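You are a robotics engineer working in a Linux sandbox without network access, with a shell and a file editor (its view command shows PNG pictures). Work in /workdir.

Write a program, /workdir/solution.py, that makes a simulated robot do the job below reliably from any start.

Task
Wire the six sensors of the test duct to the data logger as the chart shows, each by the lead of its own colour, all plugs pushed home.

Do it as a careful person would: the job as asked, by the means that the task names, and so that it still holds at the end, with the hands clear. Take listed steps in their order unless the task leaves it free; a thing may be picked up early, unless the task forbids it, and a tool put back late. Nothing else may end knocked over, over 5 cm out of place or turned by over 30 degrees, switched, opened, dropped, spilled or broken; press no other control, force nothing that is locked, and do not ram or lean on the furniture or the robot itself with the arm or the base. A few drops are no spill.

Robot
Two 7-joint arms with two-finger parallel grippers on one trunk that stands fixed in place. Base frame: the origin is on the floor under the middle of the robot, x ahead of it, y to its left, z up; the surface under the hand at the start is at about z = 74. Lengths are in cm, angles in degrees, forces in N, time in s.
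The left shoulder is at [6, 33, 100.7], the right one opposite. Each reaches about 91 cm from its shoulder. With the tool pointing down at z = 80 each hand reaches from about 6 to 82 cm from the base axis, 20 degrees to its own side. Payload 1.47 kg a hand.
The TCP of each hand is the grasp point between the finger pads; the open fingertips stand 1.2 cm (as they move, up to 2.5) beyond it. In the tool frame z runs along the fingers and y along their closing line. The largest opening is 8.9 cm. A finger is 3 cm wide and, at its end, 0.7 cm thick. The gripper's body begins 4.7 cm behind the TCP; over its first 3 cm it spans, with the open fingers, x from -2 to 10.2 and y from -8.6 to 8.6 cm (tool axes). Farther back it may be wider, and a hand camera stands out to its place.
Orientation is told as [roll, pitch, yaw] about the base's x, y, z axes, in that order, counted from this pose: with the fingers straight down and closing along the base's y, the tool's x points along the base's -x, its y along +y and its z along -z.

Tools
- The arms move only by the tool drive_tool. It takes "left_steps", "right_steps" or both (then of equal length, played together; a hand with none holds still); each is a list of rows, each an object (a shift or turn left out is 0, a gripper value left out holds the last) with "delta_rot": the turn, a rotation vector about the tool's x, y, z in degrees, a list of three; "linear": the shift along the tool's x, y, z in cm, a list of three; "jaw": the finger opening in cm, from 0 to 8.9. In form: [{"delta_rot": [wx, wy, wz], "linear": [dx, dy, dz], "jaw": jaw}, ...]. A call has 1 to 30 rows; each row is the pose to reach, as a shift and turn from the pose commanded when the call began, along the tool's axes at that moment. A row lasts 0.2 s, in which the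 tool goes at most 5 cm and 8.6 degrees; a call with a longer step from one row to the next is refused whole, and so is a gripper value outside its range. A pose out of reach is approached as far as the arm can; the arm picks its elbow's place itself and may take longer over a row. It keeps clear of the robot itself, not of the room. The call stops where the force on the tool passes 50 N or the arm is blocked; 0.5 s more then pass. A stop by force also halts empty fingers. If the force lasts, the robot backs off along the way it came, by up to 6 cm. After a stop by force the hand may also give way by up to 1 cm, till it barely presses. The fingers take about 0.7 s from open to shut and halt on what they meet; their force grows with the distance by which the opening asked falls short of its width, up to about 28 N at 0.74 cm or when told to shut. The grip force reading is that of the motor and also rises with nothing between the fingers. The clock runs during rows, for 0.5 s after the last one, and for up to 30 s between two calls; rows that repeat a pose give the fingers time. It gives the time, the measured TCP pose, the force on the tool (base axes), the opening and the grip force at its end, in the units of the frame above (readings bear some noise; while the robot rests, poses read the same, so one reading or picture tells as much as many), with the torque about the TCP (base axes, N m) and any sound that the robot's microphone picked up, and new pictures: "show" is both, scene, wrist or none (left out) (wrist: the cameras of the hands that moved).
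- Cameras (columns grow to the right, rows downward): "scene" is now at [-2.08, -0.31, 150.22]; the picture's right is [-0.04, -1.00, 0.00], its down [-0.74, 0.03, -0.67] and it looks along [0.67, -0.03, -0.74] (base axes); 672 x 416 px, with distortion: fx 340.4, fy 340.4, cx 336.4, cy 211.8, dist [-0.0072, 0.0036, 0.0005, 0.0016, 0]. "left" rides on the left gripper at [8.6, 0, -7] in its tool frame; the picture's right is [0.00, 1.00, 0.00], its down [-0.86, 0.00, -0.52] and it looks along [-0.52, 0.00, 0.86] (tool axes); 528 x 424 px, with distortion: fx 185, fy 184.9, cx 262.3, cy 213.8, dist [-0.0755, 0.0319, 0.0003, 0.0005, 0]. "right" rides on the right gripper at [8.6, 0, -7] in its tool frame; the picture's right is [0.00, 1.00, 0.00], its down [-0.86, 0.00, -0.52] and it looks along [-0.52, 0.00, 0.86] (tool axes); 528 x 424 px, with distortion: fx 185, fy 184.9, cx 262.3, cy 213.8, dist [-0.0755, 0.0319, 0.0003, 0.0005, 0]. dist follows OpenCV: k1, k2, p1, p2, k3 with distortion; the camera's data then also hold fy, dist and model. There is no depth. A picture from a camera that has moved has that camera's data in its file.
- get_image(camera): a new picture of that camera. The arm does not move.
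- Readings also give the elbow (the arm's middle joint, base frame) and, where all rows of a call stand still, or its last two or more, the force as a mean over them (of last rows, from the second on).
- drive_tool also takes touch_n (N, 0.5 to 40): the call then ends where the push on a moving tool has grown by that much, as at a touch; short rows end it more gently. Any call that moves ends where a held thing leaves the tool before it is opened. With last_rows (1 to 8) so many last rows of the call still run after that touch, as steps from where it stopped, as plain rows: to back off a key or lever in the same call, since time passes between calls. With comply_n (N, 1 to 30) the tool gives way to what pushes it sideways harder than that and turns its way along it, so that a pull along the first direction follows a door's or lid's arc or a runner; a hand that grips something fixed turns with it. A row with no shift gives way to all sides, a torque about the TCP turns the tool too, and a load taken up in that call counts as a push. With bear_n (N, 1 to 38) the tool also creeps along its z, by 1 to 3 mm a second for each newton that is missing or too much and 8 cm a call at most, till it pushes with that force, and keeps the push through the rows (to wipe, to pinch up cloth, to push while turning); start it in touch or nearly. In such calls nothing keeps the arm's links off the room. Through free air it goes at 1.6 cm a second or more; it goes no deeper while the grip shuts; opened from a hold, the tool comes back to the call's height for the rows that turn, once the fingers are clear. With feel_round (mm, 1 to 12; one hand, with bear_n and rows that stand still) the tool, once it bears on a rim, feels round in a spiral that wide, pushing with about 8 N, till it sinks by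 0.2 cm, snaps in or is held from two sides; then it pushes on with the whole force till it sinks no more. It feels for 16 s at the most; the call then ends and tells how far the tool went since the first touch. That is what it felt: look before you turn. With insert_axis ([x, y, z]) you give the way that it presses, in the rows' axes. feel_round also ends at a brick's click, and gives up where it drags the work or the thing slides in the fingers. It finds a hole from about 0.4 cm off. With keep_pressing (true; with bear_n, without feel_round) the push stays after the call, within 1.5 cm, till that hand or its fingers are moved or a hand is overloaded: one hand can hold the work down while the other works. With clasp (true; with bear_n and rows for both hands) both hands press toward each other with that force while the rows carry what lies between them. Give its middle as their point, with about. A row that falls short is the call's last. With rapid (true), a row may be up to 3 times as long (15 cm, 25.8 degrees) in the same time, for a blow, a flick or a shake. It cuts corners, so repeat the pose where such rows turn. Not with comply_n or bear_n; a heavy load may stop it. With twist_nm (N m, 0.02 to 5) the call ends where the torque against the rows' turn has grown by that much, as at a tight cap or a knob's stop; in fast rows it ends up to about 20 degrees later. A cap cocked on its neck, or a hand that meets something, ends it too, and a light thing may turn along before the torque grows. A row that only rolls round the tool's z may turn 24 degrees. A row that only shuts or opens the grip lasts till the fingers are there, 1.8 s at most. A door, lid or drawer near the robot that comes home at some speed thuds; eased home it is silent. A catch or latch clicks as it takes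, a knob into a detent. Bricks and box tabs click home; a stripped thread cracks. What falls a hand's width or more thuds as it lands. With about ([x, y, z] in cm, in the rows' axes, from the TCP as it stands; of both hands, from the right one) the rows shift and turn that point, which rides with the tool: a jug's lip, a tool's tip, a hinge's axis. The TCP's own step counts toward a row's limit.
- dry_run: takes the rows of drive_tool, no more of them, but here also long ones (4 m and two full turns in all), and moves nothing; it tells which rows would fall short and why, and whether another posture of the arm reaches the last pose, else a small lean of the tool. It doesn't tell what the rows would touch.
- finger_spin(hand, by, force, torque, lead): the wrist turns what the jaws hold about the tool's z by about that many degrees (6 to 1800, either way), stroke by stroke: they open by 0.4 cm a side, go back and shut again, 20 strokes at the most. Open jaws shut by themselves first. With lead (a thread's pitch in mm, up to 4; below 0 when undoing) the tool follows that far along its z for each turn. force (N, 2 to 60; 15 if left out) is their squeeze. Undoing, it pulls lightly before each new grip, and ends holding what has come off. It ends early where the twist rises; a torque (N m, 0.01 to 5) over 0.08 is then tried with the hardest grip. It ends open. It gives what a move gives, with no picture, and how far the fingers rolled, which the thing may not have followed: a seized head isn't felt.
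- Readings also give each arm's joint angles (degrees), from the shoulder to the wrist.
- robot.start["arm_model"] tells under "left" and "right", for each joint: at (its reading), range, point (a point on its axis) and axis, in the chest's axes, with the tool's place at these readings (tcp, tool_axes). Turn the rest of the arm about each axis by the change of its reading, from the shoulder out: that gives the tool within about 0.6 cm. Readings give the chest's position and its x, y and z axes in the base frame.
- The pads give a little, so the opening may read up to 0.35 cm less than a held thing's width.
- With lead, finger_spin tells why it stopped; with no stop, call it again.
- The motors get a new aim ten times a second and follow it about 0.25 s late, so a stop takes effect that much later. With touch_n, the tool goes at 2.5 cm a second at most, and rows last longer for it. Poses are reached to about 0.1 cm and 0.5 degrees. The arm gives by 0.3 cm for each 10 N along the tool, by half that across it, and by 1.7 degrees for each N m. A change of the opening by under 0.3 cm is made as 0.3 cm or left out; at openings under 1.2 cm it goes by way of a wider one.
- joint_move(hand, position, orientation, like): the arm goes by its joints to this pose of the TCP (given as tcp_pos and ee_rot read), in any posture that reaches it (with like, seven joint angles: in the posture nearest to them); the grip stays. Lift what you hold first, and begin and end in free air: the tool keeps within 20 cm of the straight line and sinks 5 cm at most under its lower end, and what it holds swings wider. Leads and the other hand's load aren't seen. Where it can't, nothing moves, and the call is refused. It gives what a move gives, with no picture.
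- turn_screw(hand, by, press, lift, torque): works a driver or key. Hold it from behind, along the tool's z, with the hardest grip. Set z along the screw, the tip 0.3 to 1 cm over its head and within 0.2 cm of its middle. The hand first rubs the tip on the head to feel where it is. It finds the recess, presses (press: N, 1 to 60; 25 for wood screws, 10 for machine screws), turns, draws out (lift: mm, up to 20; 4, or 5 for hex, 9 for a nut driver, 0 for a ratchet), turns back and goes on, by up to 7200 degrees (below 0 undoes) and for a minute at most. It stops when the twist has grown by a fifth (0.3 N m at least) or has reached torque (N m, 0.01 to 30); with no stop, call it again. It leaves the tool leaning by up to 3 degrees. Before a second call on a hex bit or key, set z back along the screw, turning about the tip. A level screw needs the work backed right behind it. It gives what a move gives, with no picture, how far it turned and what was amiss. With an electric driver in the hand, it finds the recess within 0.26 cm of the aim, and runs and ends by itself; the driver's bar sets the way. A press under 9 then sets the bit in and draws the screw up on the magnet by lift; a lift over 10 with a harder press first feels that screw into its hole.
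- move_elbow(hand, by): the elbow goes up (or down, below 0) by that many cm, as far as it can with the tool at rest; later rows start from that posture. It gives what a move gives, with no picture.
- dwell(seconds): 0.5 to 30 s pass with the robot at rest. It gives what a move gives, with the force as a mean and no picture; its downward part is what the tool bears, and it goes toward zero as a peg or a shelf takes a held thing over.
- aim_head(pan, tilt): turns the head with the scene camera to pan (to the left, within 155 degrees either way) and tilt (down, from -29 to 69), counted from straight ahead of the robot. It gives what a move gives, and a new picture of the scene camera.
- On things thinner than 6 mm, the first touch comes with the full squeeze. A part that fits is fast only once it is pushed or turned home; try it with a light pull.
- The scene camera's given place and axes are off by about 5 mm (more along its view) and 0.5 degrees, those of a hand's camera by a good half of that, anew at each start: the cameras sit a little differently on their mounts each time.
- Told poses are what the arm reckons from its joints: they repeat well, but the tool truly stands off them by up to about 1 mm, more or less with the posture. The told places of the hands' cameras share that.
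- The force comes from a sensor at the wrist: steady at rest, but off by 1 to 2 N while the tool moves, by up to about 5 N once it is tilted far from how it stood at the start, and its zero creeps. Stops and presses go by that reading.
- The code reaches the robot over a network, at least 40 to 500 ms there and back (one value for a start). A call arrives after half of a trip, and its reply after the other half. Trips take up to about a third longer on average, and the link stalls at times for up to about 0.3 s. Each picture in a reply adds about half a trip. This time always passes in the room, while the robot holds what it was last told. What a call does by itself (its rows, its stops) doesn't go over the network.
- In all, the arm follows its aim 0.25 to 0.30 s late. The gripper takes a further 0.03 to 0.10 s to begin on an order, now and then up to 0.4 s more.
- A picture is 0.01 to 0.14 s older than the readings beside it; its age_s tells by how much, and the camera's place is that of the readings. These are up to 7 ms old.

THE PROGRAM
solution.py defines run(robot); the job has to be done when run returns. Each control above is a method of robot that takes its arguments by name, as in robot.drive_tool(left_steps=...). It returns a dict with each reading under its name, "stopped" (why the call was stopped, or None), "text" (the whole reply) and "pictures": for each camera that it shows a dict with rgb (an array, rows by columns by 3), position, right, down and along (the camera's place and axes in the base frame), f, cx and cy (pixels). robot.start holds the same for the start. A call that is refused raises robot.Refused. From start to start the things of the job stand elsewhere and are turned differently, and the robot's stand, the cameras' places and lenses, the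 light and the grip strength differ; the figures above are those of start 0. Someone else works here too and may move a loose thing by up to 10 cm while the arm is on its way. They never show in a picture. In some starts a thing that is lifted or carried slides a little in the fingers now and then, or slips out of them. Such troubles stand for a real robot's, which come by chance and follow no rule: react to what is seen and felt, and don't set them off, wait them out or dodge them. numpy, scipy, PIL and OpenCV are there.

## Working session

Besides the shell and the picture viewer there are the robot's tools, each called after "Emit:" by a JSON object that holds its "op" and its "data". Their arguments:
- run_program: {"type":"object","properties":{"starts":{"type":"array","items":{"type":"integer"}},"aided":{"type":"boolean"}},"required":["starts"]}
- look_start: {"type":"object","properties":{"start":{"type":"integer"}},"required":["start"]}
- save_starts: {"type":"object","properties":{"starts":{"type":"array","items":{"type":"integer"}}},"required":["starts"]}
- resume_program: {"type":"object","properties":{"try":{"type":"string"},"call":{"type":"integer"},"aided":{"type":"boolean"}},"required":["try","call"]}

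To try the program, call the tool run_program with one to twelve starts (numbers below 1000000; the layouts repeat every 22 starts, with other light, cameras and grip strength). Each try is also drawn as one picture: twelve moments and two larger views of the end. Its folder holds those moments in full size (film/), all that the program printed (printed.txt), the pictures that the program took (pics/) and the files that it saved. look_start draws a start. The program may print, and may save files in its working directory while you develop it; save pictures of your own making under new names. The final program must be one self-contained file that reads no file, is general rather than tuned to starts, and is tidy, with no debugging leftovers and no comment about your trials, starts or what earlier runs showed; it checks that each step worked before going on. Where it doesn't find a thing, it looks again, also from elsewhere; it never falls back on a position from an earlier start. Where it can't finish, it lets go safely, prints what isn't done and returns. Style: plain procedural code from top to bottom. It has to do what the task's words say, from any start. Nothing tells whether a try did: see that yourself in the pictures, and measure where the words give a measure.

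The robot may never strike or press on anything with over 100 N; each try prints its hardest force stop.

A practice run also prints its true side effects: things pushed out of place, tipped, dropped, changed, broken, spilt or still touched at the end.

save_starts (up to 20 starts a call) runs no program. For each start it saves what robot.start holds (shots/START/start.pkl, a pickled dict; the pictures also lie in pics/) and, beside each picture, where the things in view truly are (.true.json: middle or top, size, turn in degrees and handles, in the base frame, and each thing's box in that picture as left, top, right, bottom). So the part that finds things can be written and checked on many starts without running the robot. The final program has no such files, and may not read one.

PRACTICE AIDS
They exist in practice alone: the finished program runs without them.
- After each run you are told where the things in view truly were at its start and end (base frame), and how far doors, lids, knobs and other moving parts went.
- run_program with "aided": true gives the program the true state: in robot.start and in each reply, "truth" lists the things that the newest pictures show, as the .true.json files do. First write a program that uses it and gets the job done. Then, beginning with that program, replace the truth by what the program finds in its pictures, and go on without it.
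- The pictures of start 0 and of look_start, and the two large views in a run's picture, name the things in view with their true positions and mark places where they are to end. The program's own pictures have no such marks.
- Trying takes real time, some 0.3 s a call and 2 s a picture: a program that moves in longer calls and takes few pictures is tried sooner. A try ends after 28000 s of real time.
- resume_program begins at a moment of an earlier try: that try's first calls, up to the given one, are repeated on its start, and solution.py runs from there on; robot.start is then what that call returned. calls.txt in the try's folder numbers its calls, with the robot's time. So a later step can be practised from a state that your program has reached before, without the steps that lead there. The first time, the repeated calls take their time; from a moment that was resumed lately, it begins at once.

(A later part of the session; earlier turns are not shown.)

View /tmp/o.png

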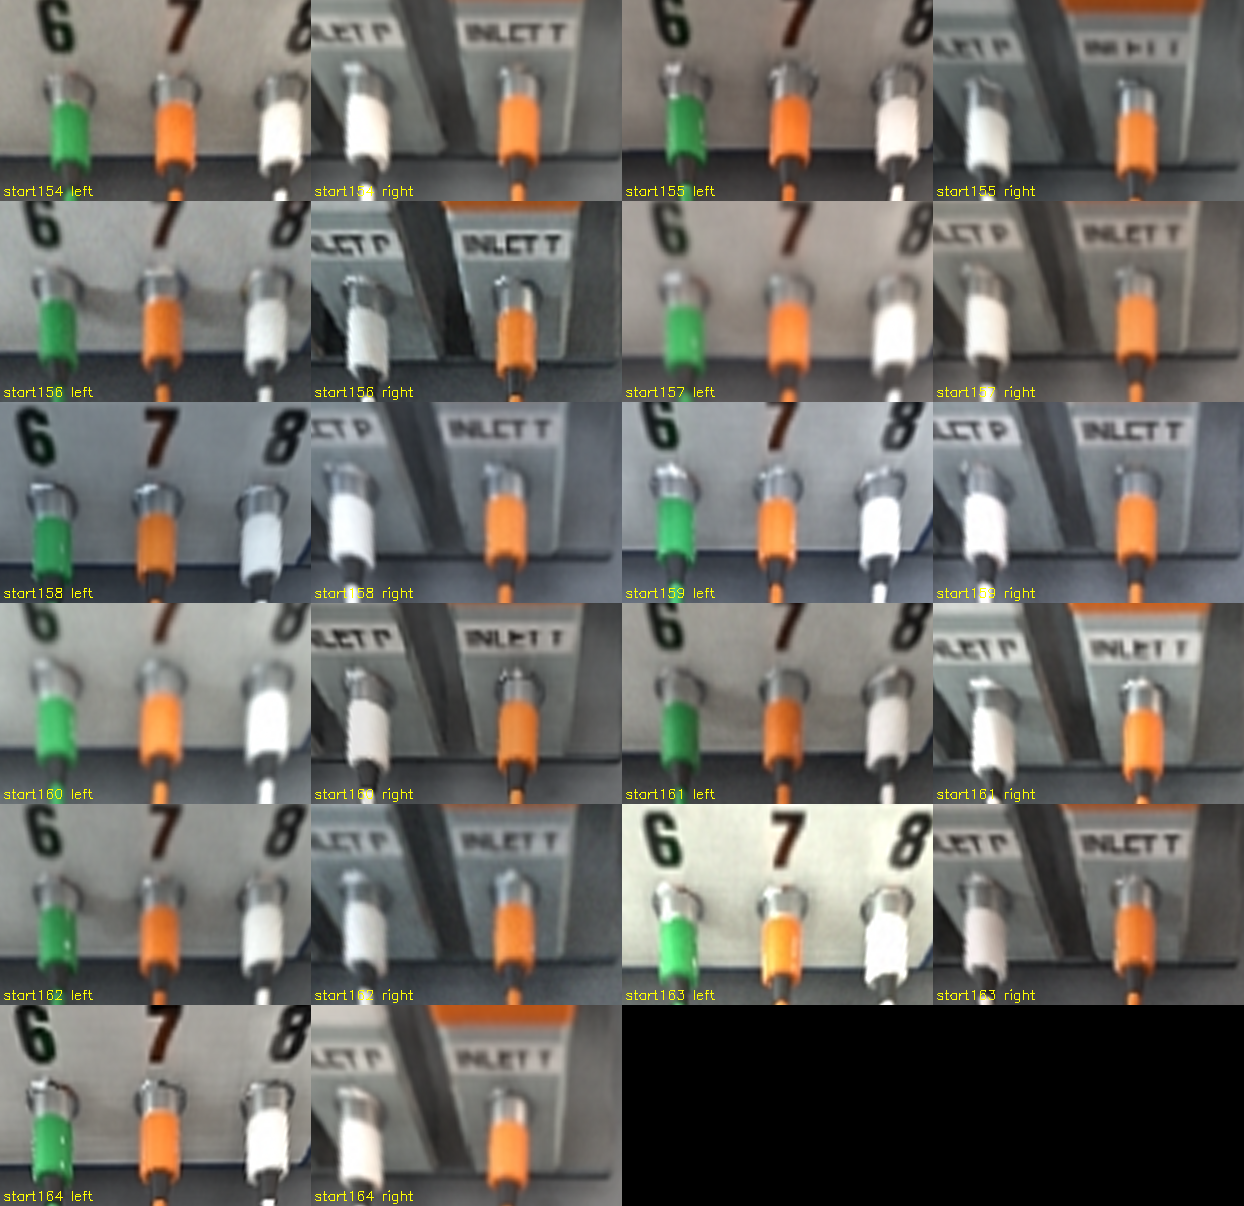

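Emit:
{"op": "run_program", "data": {"starts": [165,166,167,168,169,170,171,172,173,174,175]}}

```text
start 165: the program ran to its end; ended at 605 s after 348 calls; force stops 0; side effects: none; picture: runs/038_start165/film.png
truly, at the start (base frame, cm): red lead middle [50.9, -29.2, 74.3]; red plug middle [51.8, 6.6, 74.7], turned 177.0 degrees; red plug middle [51.2, -65.0, 74.7], turned 0.0 degrees; yellow lead middle [60.2, -18.6, 74.4]; yellow plug middle [56.9, 17.6, 74.7], turned 3.0 degrees; yellow plug middle [60.6, -54.8, 74.7], turned 174.0 degrees; green lead middle [34.9, -24.5, 74.3]; green plug middle [34.4, 12.9, 74.7], turned -179.0 degrees; green plug middle [35.5, -61.8, 74.7], turned 1.0 degrees; blue lead middle [52.1, -14.6, 74.4]; blue plug middle [49.3, 19.8, 74.7], turned 169.0 degrees; blue plug middle [54.7, -49.5, 74.7], turned 5.0 degrees; white lead middle [42.0, -9.1, 74.3]; white plug middle [41.6, 27.5, 74.7], turned 1.0 degrees; white plug middle [42.4, -45.6, 74.7], turned -179.0 degrees; orange lead middle [60.3, -19.1, 74.3]
truly, at the end (base frame, cm): red lead middle [47.6, -11.4, 75.8]; red plug middle [64.4, 5.9, 79.0], turned 89.0 degrees; red plug middle [64.5, -24.0, 79.0], turned 90.0 degrees; yellow lead middle [57.4, -11.2, 75.7]; yellow plug middle [64.4, 14.3, 79.0], turned -88.0 degrees; yellow plug middle [64.4, -30.0, 79.0], turned 91.0 degrees; green lead middle [46.4, -23.4, 75.9]; green plug middle [64.5, -6.7, 79.0], turned 57.0 degrees; green plug middle [64.5, -36.0, 79.0], turned -92.0 degrees; blue lead middle [49.2, -20.3, 75.7]; blue plug middle [64.4, 1.7, 79.0], turned -69.0 degrees; blue plug middle [64.5, -42.0, 79.0], turned 92.0 degrees; white lead middle [48.9, -29.0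, 75.9]; white plug middle [64.4, -15.1, 79.0], turned -90.0 degrees; white plug middle [64.5, -48.0, 79.0], turned -110.0 degrees; orange lead middle [57.3, -28.1, 75.7]
All six leads are plugged home at both ends.

start 166: the program ran to its end; ended at 528 s after 326 calls; force stops 0; side effects: none; picture: runs/038_start166/film.png
truly, at the start (base frame, cm): red lead middle [52.0, 2.7, 74.3]; red plug middle [49.0, 37.9, 74.7], turned -178.0 degrees; red plug middle [55.3, -32.5, 74.7], turned 2.0 degrees; yellow lead middle [57.7, -12.7, 74.3]; yellow plug middle [55.8, 23.8, 74.7], turned -177.0 degrees; yellow plug middle [59.6, -49.3, 74.7], turned 3.0 degrees; green lead middle [44.3, -17.5, 74.5]; green plug middle [42.2, 17.6, 74.7], turned -154.0 degrees; green plug middle [40.6, -53.1, 74.7], turned 9.0 degrees; blue lead middle [52.0, -3.3, 74.5]; blue plug middle [47.8, 31.8, 74.7], turned -178.0 degrees; blue plug middle [54.4, -38.6, 74.7], turned 4.0 degrees; white lead middle [38.2, -2.4, 74.4]; white plug middle [39.7, 33.8, 74.7], turned -14.0 degrees; white plug middle [43.1, -38.4, 74.7], turned -158.0 degrees; orange lead middle [48.0, -11.6, 74.3]
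truly, at the end (base frame, cm): red lead middle [51.8, 0.7, 76.1]; red plug middle [59.5, 15.9, 79.0], turned -90.0 degrees; red plug middle [59.5, -14.0, 79.0], turned 91.0 degrees; yellow lead middle [53.1, -2.6, 75.7]; yellow plug middle [59.4, 24.3, 79.0], turned -87.0 degrees; yellow plug middle [59.5, -20.0, 79.0], turned -91.0 degrees; green lead middle [41.5, -13.5, 75.8]; green plug middle [59.4, 3.3, 79.0], turned 89.0 degrees; green plug middle [59.5, -26.0, 79.0], turned 90.0 degrees; blue lead middle [45.3, -8.7, 75.8]; blue plug middle [59.5, 11.7, 79.0], turned -89.0 degrees; blue plug middle [59.5, -32.0, 79.0], turned -92.0 degrees; white lead middle [42.6, -19.5, 75.8]; white plug middle [59.5, -5.1, 79.0], turned -91.0 degrees; white plug middle [59.4, -38.0, 79.0], turned -91.0 degrees; orange lead middle [43.4, -20.6, 75.6]
All six leads are plugged home at both ends.

start 167: the program ran to its end; ended at 552 s after 308 calls; force stops 0; side effects: none; picture: runs/038_start167/film.png
truly, at the start (base frame, cm): red lead middle [59.6, -20.7, 74.4]; red plug middle [65.9, 14.3, 74.7], turned 161.0 degrees; red plug middle [56.4, -56.3, 74.7], turned -1.0 degrees; yellow lead middle [61.1, -0.5, 74.3]; yellow plug middle [59.4, 35.7, 74.7], turned -177.0 degrees; yellow plug middle [63.4, -36.8, 74.7], turned -2.0 degrees; green lead middle [44.7, 2.1, 74.3]; green plug middle [45.5, 39.4, 74.7], turned 179.0 degrees; green plug middle [44.0, -35.3, 74.7], turned -1.0 degrees; blue lead middle [56.6, -11.3, 74.3]; blue plug middle [52.8, 24.2, 74.7], turned -172.0 degrees; blue plug middle [62.5, -46.5, 74.7], turned 9.0 degrees; white lead middle [52.0, -18.4, 74.3]; white plug middle [51.1, 18.1, 74.7], turned 3.0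 degrees; white plug middle [52.0, -55.0, 74.7], turned -180.0 degrees; orange lead middle [64.7, -9.7, 74.3]
truly, at the end (base frame, cm): red lead middle [55.5, -6.6, 76.1]; red plug middle [69.3, 15.8, 79.0], turned 88.0 degrees; red plug middle [69.5, -14.0, 79.0], turned 93.0 degrees; yellow lead middle [54.7, 0.6, 75.7]; yellow plug middle [69.5, 24.3, 78.9], turned -85.0 degrees; yellow plug middle [69.4, -20.0, 79.0], turned 94.0 degrees; green lead middle [51.1, -9.9, 76.0]; green plug middle [69.4, 3.3, 78.9], turned -84.0 degrees; green plug middle [69.3, -26.0, 79.0], turned -151.0 degrees; blue lead middle [54.6, -11.3, 75.7]; blue plug middle [69.5, 11.7, 79.0], turned -89.0 degrees; blue plug middle [69.5, -32.0, 79.0], turned -98.0 degrees; white lead middle [52.8, -18.4, 75.7]; white plug middle [69.4, -5.1, 78.9], turned -85.0 degrees; white plug middle [69.3, -38.0, 79.0], turned -92.0 degrees; orange lead middle [59.5, -18.1, 75.9]
All six leads are plugged home at both ends.

start 168: the program ran to its end; ended at 541 s after 301 calls; force stops 0; side effects: none; picture: runs/038_start168/film.png
truly, at the start (base frame, cm): red lead middle [52.7, -10.8, 74.4]; red plug middle [55.6, 24.6, 74.7], turned -173.0 degrees; red plug middle [48.5, -46.1, 74.7], turned 0.0 degrees; yellow lead middle [66.2, -23.1, 74.4]; yellow plug middle [62.3, 12.8, 74.7], turned 178.0 degrees; yellow plug middle [69.3, -59.2, 74.7], turned 5.0 degrees; green lead middle [43.1, -8.1, 74.3]; green plug middle [42.2, 29.3, 74.7], turned -178.0 degrees; green plug middle [44.0, -45.5, 74.7], turned 1.0 degrees; blue lead middle [51.4, -15.9, 74.3]; blue plug middle [49.8, 18.4, 74.7], turned -19.0 degrees; blue plug middle [53.4, -51.1, 74.7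], turned -177.0 degrees; white lead middle [49.0, -22.5, 74.3]; white plug middle [53.1, 12.0, 74.7], turned -25.0 degrees; white plug middle [49.8, -58.4, 74.7], turned 174.0 degrees; orange lead middle [62.9, -20.2, 74.3]
truly, at the end (base frame, cm): red lead middle [53.9, -13.2, 76.0]; red plug middle [69.4, 5.9, 79.0], turned 87.0 degrees; red plug middle [69.5, -24.0, 79.0], turned 91.0 degrees; yellow lead middle [55.3, -10.4, 76.0]; yellow plug middle [69.5, 14.3, 79.0], turned -90.0 degrees; yellow plug middle [69.4, -30.0, 79.0], turned 90.0 degrees; green lead middle [51.1, -20.5, 75.9]; green plug middle [69.3, -6.7, 79.0], turned -91.0 degrees; green plug middle [69.4, -36.0, 79.0], turned -93.0 degrees; blue lead middle [54.2, -19.7, 75.9]; blue plug middle [69.5, 1.7, 79.0], turned -89.0 degrees; blue plug middle [69.4, -42.0, 79.0], turned -96.0 degrees; white lead middle [53.5, -28.5, 75.9]; white plug middle [69.4, -15.1, 79.0], turned -90.0 degrees; white plug middle [69.5, -48.0, 79.0], turned -92.0 degrees; orange lead middle [63.3, -29.9, 75.7]
All six leads are plugged home at both ends.

start 169: the program ran to its end; ended at 650 s after 354 calls; force stops 0; side effects: none; picture: runs/038_start169/film.png
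truly, at the start (base frame, cm): red lead middle [53.1, -4.5, 74.3]; red plug middle [54.8, 31.2, 74.7], turned 177.0 degrees; red plug middle [51.3, -40.2, 74.7], turned -2.0 degrees; yellow lead middle [49.3, -1.8, 74.3]; yellow plug middle [50.7, 34.2, 74.7], turned -172.0 degrees; yellow plug middle [47.3, -37.1, 74.7], turned -167.0 degrees; green lead middle [42.3, -6.8, 74.3]; green plug middle [41.3, 30.6, 74.7], turned -178.0 degrees; green plug middle [43.3, -44.1, 74.7], turned 1.0 degrees; blue lead middle [53.7, -13.5, 74.3]; blue plug middle [56.3, 22.2, 74.7], turned -9.0 degrees; blue plug middle [52.2, -49.2, 74.7], turned 178.0 degrees; white lead middle [47.8, -22.1, 74.4]; white plug middle [45.3, 13.9, 74.7], turned 176.0 degrees; white plug middle [51.8, -58.4, 74.7], turned 5.0 degrees; orange lead middle [64.2, -16.2, 74.3]
truly, at the end (base frame, cm): red lead middle [52.4, -7.6, 75.9]; red plug middle [69.4, 10.9, 78.9], turned -82.0 degrees; red plug middle [69.4, -19.0, 79.0], turned -93.0 degrees; yellow lead middle [53.8, -2.6, 75.9]; yellow plug middle [69.5, 19.3, 79.0], turned -90.0 degrees; yellow plug middle [69.5, -25.0, 79.0], turned -92.0 degrees; green lead middle [51.1, -15.2, 75.9]; green plug middle [69.5, -1.7, 79.0], turned 91.0 degrees; green plug middle [69.3, -31.0, 79.0], turned 91.0 degrees; blue lead middle [54.8, -14.4, 75.8]; blue plug middle [69.5, 6.7, 79.0], turned -89.0 degrees; blue plug middle [69.4, -37.0, 79.0], turned -94.0 degrees; white lead middle [54.9, -22.0, 75.9]; white plug middle [69.4, -10.1, 79.0], turned 72.0 degrees; white plug middle [69.4, -43.0, 79.0], turned 93.0 degrees; orange lead middle [54.2, -24.3, 75.6]
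All six leads are plugged home at both ends.

start 170: the program ran to its end; ended at 646 s after 373 calls; force stops 0; side effects: none; picture: runs/038_start170/film.png
truly, at the start (base frame, cm): red lead middle [56.4, -17.6, 74.6]; red plug middle [61.1, 17.4, 74.7], turned 3.0 degrees; red plug middle [52.7, -52.6, 74.7], turned 179.0 degrees; yellow lead middle [58.2, -3.2, 74.3]; yellow plug middle [56.6, 32.3, 74.7], turned 170.0 degrees; yellow plug middle [60.4, -39.0, 74.7], turned 2.0 degrees; green lead middle [40.6, -16.4, 74.3]; green plug middle [38.1, 20.9, 74.7], turned 4.0 degrees; green plug middle [43.0, -53.7, 74.7], turned -176.0 degrees; blue lead middle [53.7, -11.8, 74.4]; blue plug middle [49.4, 23.5, 74.7], turned 2.0 degrees; blue plug middle [60.1, -47.0, 74.7], turned -175.0 degrees; white lead middle [45.4, -1.7, 74.4]; white plug middle [49.5, 34.6, 74.7], turned -7.0 degrees; white plug middle [39.2, -37.7, 74.7], turned 169.0 degrees; orange lead middle [55.4, -10.8, 74.5]
truly, at the end (base frame, cm): red lead middle [55.7, -9.1, 76.4]; red plug middle [64.5, 15.8, 79.0], turned -86.0 degrees; red plug middle [64.3, -14.1, 79.0], turned -86.0 degrees; yellow lead middle [53.4, -1.5, 75.6]; yellow plug middle [64.5, 24.3, 79.0], turned 89.0 degrees; yellow plug middle [64.5, -20.0, 79.0], turned 93.0 degrees; green lead middle [47.0, -12.9, 75.8]; green plug middle [64.4, 3.3, 78.9], turned -84.0 degrees; green plug middle [64.5, -26.0, 79.0], turned -91.0 degrees; blue lead middle [52.3, -8.6, 75.7]; blue plug middle [64.4, 11.7, 79.0], turned -89.0 degrees; blue plug middle [64.4, -31.9, 79.0], turned -91.0 degrees; white lead middle [47.5, -18.7, 75.9]; white plug middle [64.5, -5.1, 79.0], turned 90.0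 degrees; white plug middle [64.4, -38.0, 79.0], turned 90.0 degrees; orange lead middle [55.6, -13.9, 76.1]
All six leads are plugged home at both ends.

start 171: the program ran to its end; ended at 622 s after 339 calls; force stops 0; side effects: none; picture: runs/038_start171/film.png
truly, at the start (base frame, cm): red lead middle [48.6, -26.8, 74.3]; red plug middle [55.8, 7.8, 74.7], turned 175.0 degrees; red plug middle [43.1, -61.9, 74.7], turned -11.0 degrees; yellow lead middle [51.8, -2.1, 74.4]; yellow plug middle [53.3, 33.0, 74.7], turned 4.0 degrees; yellow plug middle [49.7, -36.1, 74.7], turned 146.0 degrees; green lead middle [31.4, -11.9, 74.3]; green plug middle [31.1, 25.5, 74.7], turned -179.0 degrees; green plug middle [31.7, -49.3, 74.7], turned 0.0 degrees; blue lead middle [39.9, -3.3, 74.4]; blue plug middle [32.3, 31.3, 74.7], turned 9.0 degrees; blue plug middle [42.3, -38.3, 74.7], turned 173.0 degrees; white lead middle [40.2, -18.5, 74.3]; white plug middle [38.4, 17.4, 74.7], turned -158.0 degrees; white plug middle [38.6, -54.8, 74.7], turned 0.0 degrees; orange lead middle [53.8, -2.7, 74.5]
truly, at the end (base frame, cm): red lead middle [45.3, -10.9, 76.0]; red plug middle [59.5, 10.9, 79.0], turned 89.0 degrees; red plug middle [59.5, -19.0, 79.0], turned 92.0 degrees; yellow lead middle [45.1, -4.1, 75.8]; yellow plug middle [59.4, 19.3, 78.9], turned -87.0 degrees; yellow plug middle [59.4, -25.0, 78.9], turned -90.0 degrees; green lead middle [41.2, -15.6, 75.9]; green plug middle [59.5, -1.7, 79.0], turned 90.0 degrees; green plug middle [59.5, -31.0, 79.0], turned 90.0 degrees; blue lead middle [44.5, -13.2, 75.8]; blue plug middle [59.3, 6.7, 79.0], turned -89.0 degrees; blue plug middle [59.4, -37.0, 79.0], turned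 -93.0 degrees; white lead middle [43.3, -22.3, 75.9]; white plug middle [59.5, -10.1, 79.0], turned 89.0 degrees; white plug middle [59.5, -43.0, 79.0], turned 94.0 degrees; orange lead middle [44.4, -24.4, 75.6]
All six leads are plugged home at both ends.

start 172: the program ran to its end; ended at 498 s after 306 calls; force stops 0; side effects: none; picture: runs/038_start172/film.png
truly, at the start (base frame, cm): red lead middle [44.3, -12.2, 74.4]; red plug middle [45.6, 23.2, 74.7], turned 0.0 degrees; red plug middle [44.0, -47.7, 74.7], turned -180.0 degrees; yellow lead middle [58.5, -21.1, 74.4]; yellow plug middle [47.7, 13.0, 74.7], turned 38.0 degrees; yellow plug middle [63.1, -57.3, 74.7], turned -173.0 degrees; green lead middle [34.7, -5.2, 74.3]; green plug middle [34.4, 32.2, 74.7], turned -179.0 degrees; green plug middle [35.0, -42.5, 74.7], turned 0.0 degrees; blue lead middle [45.0, -4.0, 74.4]; blue plug middle [42.0, 31.1, 74.7], turned 177.0 degrees; blue plug middle [47.8, -39.0, 74.7], turned 8.0 degrees; white lead middle [38.1, -12.5, 74.3]; white plug middle [37.8, 24.0, 74.7], turned 1.0 degrees; white plug middle [38.5, -49.1, 74.7], turned -179.0 degrees; orange lead middle [53.5, -1.1, 74.3]
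truly, at the end (base frame, cm): red lead middle [49.5, -9.6, 75.9]; red plug middle [64.4, 10.9, 79.0], turned -87.0 degrees; red plug middle [64.3, -19.0, 79.0], turned -91.0 degrees; yellow lead middle [55.1, -8.0, 76.0]; yellow plug middle [64.5, 19.3, 79.0], turned 92.0 degrees; yellow plug middle [64.5, -25.0, 79.0], turned -89.0 degrees; green lead middle [46.2, -15.2, 76.0]; green plug middle [64.5, -1.7, 79.0], turned -91.0 degrees; green plug middle [64.5, -31.0, 79.0], turned 97.0 degrees; blue lead middle [49.4, -14.1, 76.0]; blue plug middle [64.4, 6.7, 79.0], turned 88.0 degrees; blue plug middle [64.5, -37.0, 79.0], turned 91.0 degrees; white lead middle [46.9, -26.4, 75.9]; white plug middle [64.5, -10.1, 79.0], turned -89.0 degrees; white plug middle [64.5, -43.0, 79.0], turned -105.0 degrees; orange lead middle [55.1, -21.1, 75.9]
All six leads are plugged home at both ends.

start 173: the program ran to its end; ended at 481 s after 294 calls; force stops 0; side effects: none; picture: runs/038_start173/film.png
truly, at the start (base frame, cm): red lead middle [41.7, 10.5, 74.4]; red plug middle [36.8, 45.7, 74.7], turned -171.0 degrees; red plug middle [45.7, -24.7, 74.7], turned 1.0 degrees; yellow lead middle [57.4, 6.8, 74.3]; yellow plug middle [56.9, 43.3, 74.7], turned -179.0 degrees; yellow plug middle [58.0, -29.8, 74.7], turned 1.0 degrees; green lead middle [43.2, -9.6, 74.3]; green plug middle [31.1, 25.3, 74.5], turned 22.0 degrees; green plug middle [49.0, -46.4, 74.7], turned -173.0 degrees; blue lead middle [60.0, -0.1, 74.3]; blue plug middle [59.7, 35.7, 74.7], turned 0.0 degrees; blue plug middle [60.3, -35.9, 74.7], turned -6.0 degrees; white lead middle [44.3, -3.5, 74.4]; white plug middle [42.1, 32.3, 74.7], turned 17.0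 degrees; white plug middle [42.5, -39.8, 74.7], turned -179.0 degrees; orange lead middle [53.1, 13.7, 74.3]
truly, at the end (base frame, cm): red lead middle [47.1, 11.8, 76.0]; red plug middle [64.5, 25.9, 79.0], turned 90.0 degrees; red plug middle [64.5, -4.0, 79.0], turned 90.0 degrees; yellow lead middle [50.6, 9.5, 75.6]; yellow plug middle [64.5, 34.3, 79.0], turned -88.0 degrees; yellow plug middle [64.4, -10.0, 79.0], turned 91.0 degrees; green lead middle [46.3, -2.2, 75.9]; green plug middle [64.4, 13.3, 79.0], turned 88.0 degrees; green plug middle [64.4, -16.0, 79.0], turned 91.0 degrees; blue lead middle [50.4, 0.6, 75.7]; blue plug middle [64.5, 21.7, 79.0], turned 84.0 degrees; blue plug middle [64.4, -22.0, 79.0], turned -94.0 degrees; white lead middle [47.5, -8.8, 75.8]; white plug middle [64.4, 4.9, 79.0], turned -87.0 degrees; white plug middle [64.5, -28.0, 79.0], turned -92.0 degrees; orange lead middle [49.1, -10.0, 75.7]
All six leads are plugged home at both ends.

start 174: the program ran to its end; ended at 602 s after 362 calls; force stops 0; side effects: none; picture: runs/038_start174/film.png
truly, at the start (base frame, cm): red lead middle [57.5, -20.6, 74.3]; red plug middle [55.6, 15.1, 74.7], turned -177.0 degrees; red plug middle [59.5, -56.3, 74.7], turned 3.0 degrees; yellow lead middle [66.7, -2.1, 74.4]; yellow plug middle [63.0, 34.1, 74.7], turned 5.0 degrees; yellow plug middle [68.8, -38.5, 74.7], turned -176.0 degrees; green lead middle [45.5, -0.2, 74.4]; green plug middle [48.9, 37.0, 74.7], turned -179.0 degrees; green plug middle [43.1, -37.5, 74.7], turned -4.0 degrees; blue lead middle [52.2, -11.7, 74.3]; blue plug middle [51.3, 24.1, 74.7], turned 0.0 degrees; blue plug middle [52.9, -47.4, 74.7], turned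 -1.0 degrees; white lead middle [47.4, 0.8, 74.3]; white plug middle [43.3, 36.0, 74.7], turned -12.0 degrees; white plug middle [51.2, -35.1, 74.7], turned -176.0 degrees; orange lead middle [65.2, -10.1, 74.3]
truly, at the end (base frame, cm): red lead middle [55.0, -5.3, 75.8]; red plug middle [69.4, 15.9, 78.9], turned -85.0 degrees; red plug middle [69.4, -14.1, 79.1], turned -84.0 degrees; yellow lead middle [59.3, 1.2, 76.6]; yellow plug middle [69.4, 24.3, 79.0], turned -89.0 degrees; yellow plug middle [69.4, -20.0, 78.9], turned 95.0 degrees; green lead middle [51.9, -8.1, 75.8]; green plug middle [69.4, 3.3, 78.9], turned 85.0 degrees; green plug middle [69.5, -26.0, 79.0], turned 91.0 degrees; blue lead middle [54.7, -9.5, 75.9]; blue plug middle [69.4, 11.7, 79.0], turned -89.0 degrees; blue plug middle [69.5, -32.0, 79.0], turned -91.0 degrees; white lead middle [53.1, -17.2, 75.9]; white plug middle [69.5, -5.1, 79.0], turned -89.0 degrees; white plug middle [69.5, -38.0, 79.0], turned -92.0 degrees; orange lead middle [54.6, -19.6, 75.7]
All six leads are plugged home at both ends.

start 175: the program ran to its end; ended at 550 s after 272 calls; force stops 0; side effects: none; picture: runs/038_start175/film.png
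truly, at the start (base frame, cm): red lead middle [49.8, -0.9, 74.4]; red plug middle [50.6, 34.6, 74.7], turned -2.0 degrees; red plug middle [50.0, -36.4, 74.7], turned -173.0 degrees; yellow lead middle [66.5, -5.6, 74.5]; yellow plug middle [58.8, 29.8, 74.7], turned 23.0 degrees; yellow plug middle [69.1, -42.1, 74.7], turned -176.0 degrees; green lead middle [51.1, 9.3, 74.4]; green plug middle [56.6, 46.2, 74.7], turned 176.0 degrees; green plug middle [47.7, -27.3, 74.7], turned 9.0 degrees; blue lead middle [54.1, 0.0, 74.4]; blue plug middle [53.8, 35.7, 74.7], turned -170.0 degrees; blue plug middle [54.7, -35.8, 74.7], turned 3.0 degrees; white lead middle [49.3, -9.7, 74.4]; white plug middle [45.0, 26.4, 74.7], turned -175.0 degrees; white plug middle [54.9, -45.8, 74.7], turned 6.0 degrees; orange lead middle [63.3, 0.1, 74.3]
truly, at the end (base frame, cm): red lead middle [52.1, 9.6, 75.8]; red plug middle [69.4, 25.9, 79.0], turned -87.0 degrees; red plug middle [69.5, -4.0, 79.0], turned -91.0 degrees; yellow lead middle [61.7, 7.2, 75.9]; yellow plug middle [69.5, 34.3, 79.0], turned 90.0 degrees; yellow plug middle [69.3, -10.0, 79.0], turned -90.0 degrees; green lead middle [52.1, 1.9, 75.8]; green plug middle [69.5, 13.3, 79.0], turned 88.0 degrees; green plug middle [69.4, -16.0, 79.0], turned 90.0 degrees; blue lead middle [54.7, -1.3, 75.7]; blue plug middle [69.5, 21.7, 79.0], turned 89.0 degrees; blue plug middle [69.5, -22.0, 79.0], turned -92.0 degrees; white lead middle [53.4, -6.9, 75.9]; white plug middle [69.5, 4.9, 79.0], turned 90.0 degrees; white plug middle [69.3, -28.0, 79.0], turned 93.0 degrees; orange lead middle [61.0, -6.0, 76.0]
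All six leads are plugged home at both ends.
```

```bash
cd /workdir; cmp solution.py dev/solution_v20.py && cmp solution.py runs/038_start175/solution.py && echo same_as_run; python3 dev/orange.py /tmp/o.png runs/038_start*; grep -nE "open\(|pickle|imread|imwrite|truth|DEV|start ?[0-9]+|trial" solution.py; grep -n "#" solution.py | grep -v "\-\-\-\-"
```

```text
same_as_run
runs/038_start165 scene pictures 16 low pictures 27
runs/038_start166 scene pictures 14 low pictures 27
runs/038_start167 scene pictures 14 low pictures 28
runs/038_start168 scene pictures 14 low pictures 25
runs/038_start169 scene pictures 15 low pictures 31
runs/038_start170 scene pictures 14 low pictures 33
runs/038_start171 scene pictures 14 low pictures 29
runs/038_start172 scene pictures 15 low pictures 27
runs/038_start173 scene pictures 15 low pictures 26
runs/038_start174 scene pictures 16 low pictures 30
runs/038_start175 scene pictures 14 low pictures 25
12:# The equipment, in cm. The rig's frame has its origin on the bench under the logger's last socket,
13:# its first axis into the front panels, its second to the left and its third up.
23:PIN_TIP = 2.7           # from the middle of the plug's coloured body
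24:SEATED_DEPTH = 1.0      # of the pin's tip in its socket
26:CORD_DROOP = 3.5        # degrees: the cord sinks behind a plug, which thus seems to lie nose up by this much
27:PROUD = 0.28            # a plug that seems to stand out this much further may not have snapped in
29:TRAVEL_HEIGHT = 17.0    # of the TCP over the bench: the fingers clear all the equipment
30:CARRY_HEIGHT = 11.5     # a held plug clears those that are plugged in
31:JAW = 2.1               # the opening that goes round a plug
32:DRAG_LIMIT = 10         # N: more than this means that a cord has caught on something
33:FIRST_PUSH, PUSH_LIMIT = 30, 42     # N
34:ELBOW_OUT = [-99, 60, 107, 99, -58, 100, -98]       # a parked arm's joints: all the bench is in easy reach
281:CAP_FRONT = 1.1         # the caps' coloured fronts make the rig seem this much nearer to the head
282:SURVEY_JAW = 0.5        # the fingers hide little, and the gap between them marks their middle
477:..+##+. .+###+. .+###+. ..####. +#####+ .+###+. +#####+ .+###+.
478:.+###+. +##+##+ +#####+ .+####. +##+++. +#####+ ++####+ +#####+
479:.+###+. ##+.+## +#+++#+ .+####. +#+.... +#+.+#+ ...+##+ +#++##+
480:..+##+. ##+.+## .+..+#+ .+#+##. +#+.... +#+..+. ...+##. +#+.+#+
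481:...##+. ....+## ...+##+ .#++##. +#####. +#+++.. ...+#+. +#####.
482:...##+. ...+##+ ...###. +#++##. +##+##+ +#####. ...##+. .#####.
483:...##+. ..+##+. ...+##+ +#..##. ....+## +##+##+ ..+##.. +##+##+
484:...##+. .+##+.. .+..+#+ ##++##. ....+## +#+.+#+ ..##+.. +#+.+#+
485:...##+. +##+... +#+.+#+ ######+ ++..+## +#+.+#+ ..##+.. +#+.+#+
486:...##+. ###.... +#+.+#+ +#####+ ##+.+## +#++##+ .+##... +#+++#+
487:...##+. ###++++ +#####+ ...+##+ +##+##+ +#####+ .+##... +#####+
488:...##+. ####### .#####. ....++. .+###+. .+###+. .+#+... .+###+.
495:    inks = [np.array([['.+#'.index(mark) for mark in line[k]] for line in lines], np.float32) for k in range(CHANNELS)]grep: warning: stray \ before -
grep: warning: stray \ before -
grep: warning: stray \ before -
```

View /tmp/o.png

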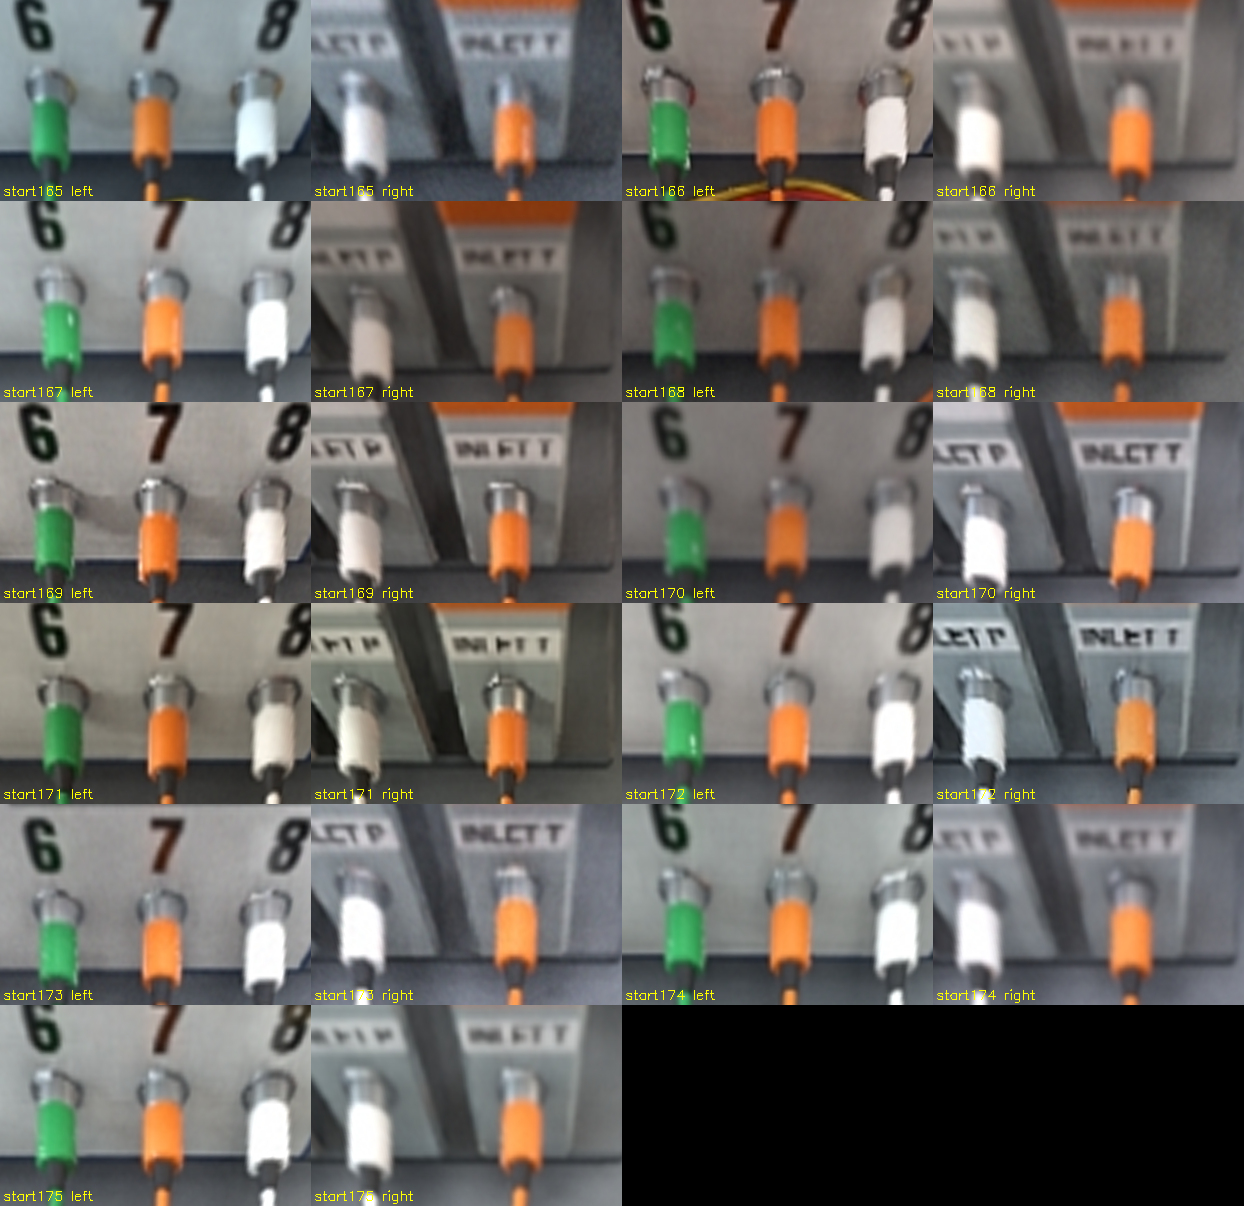

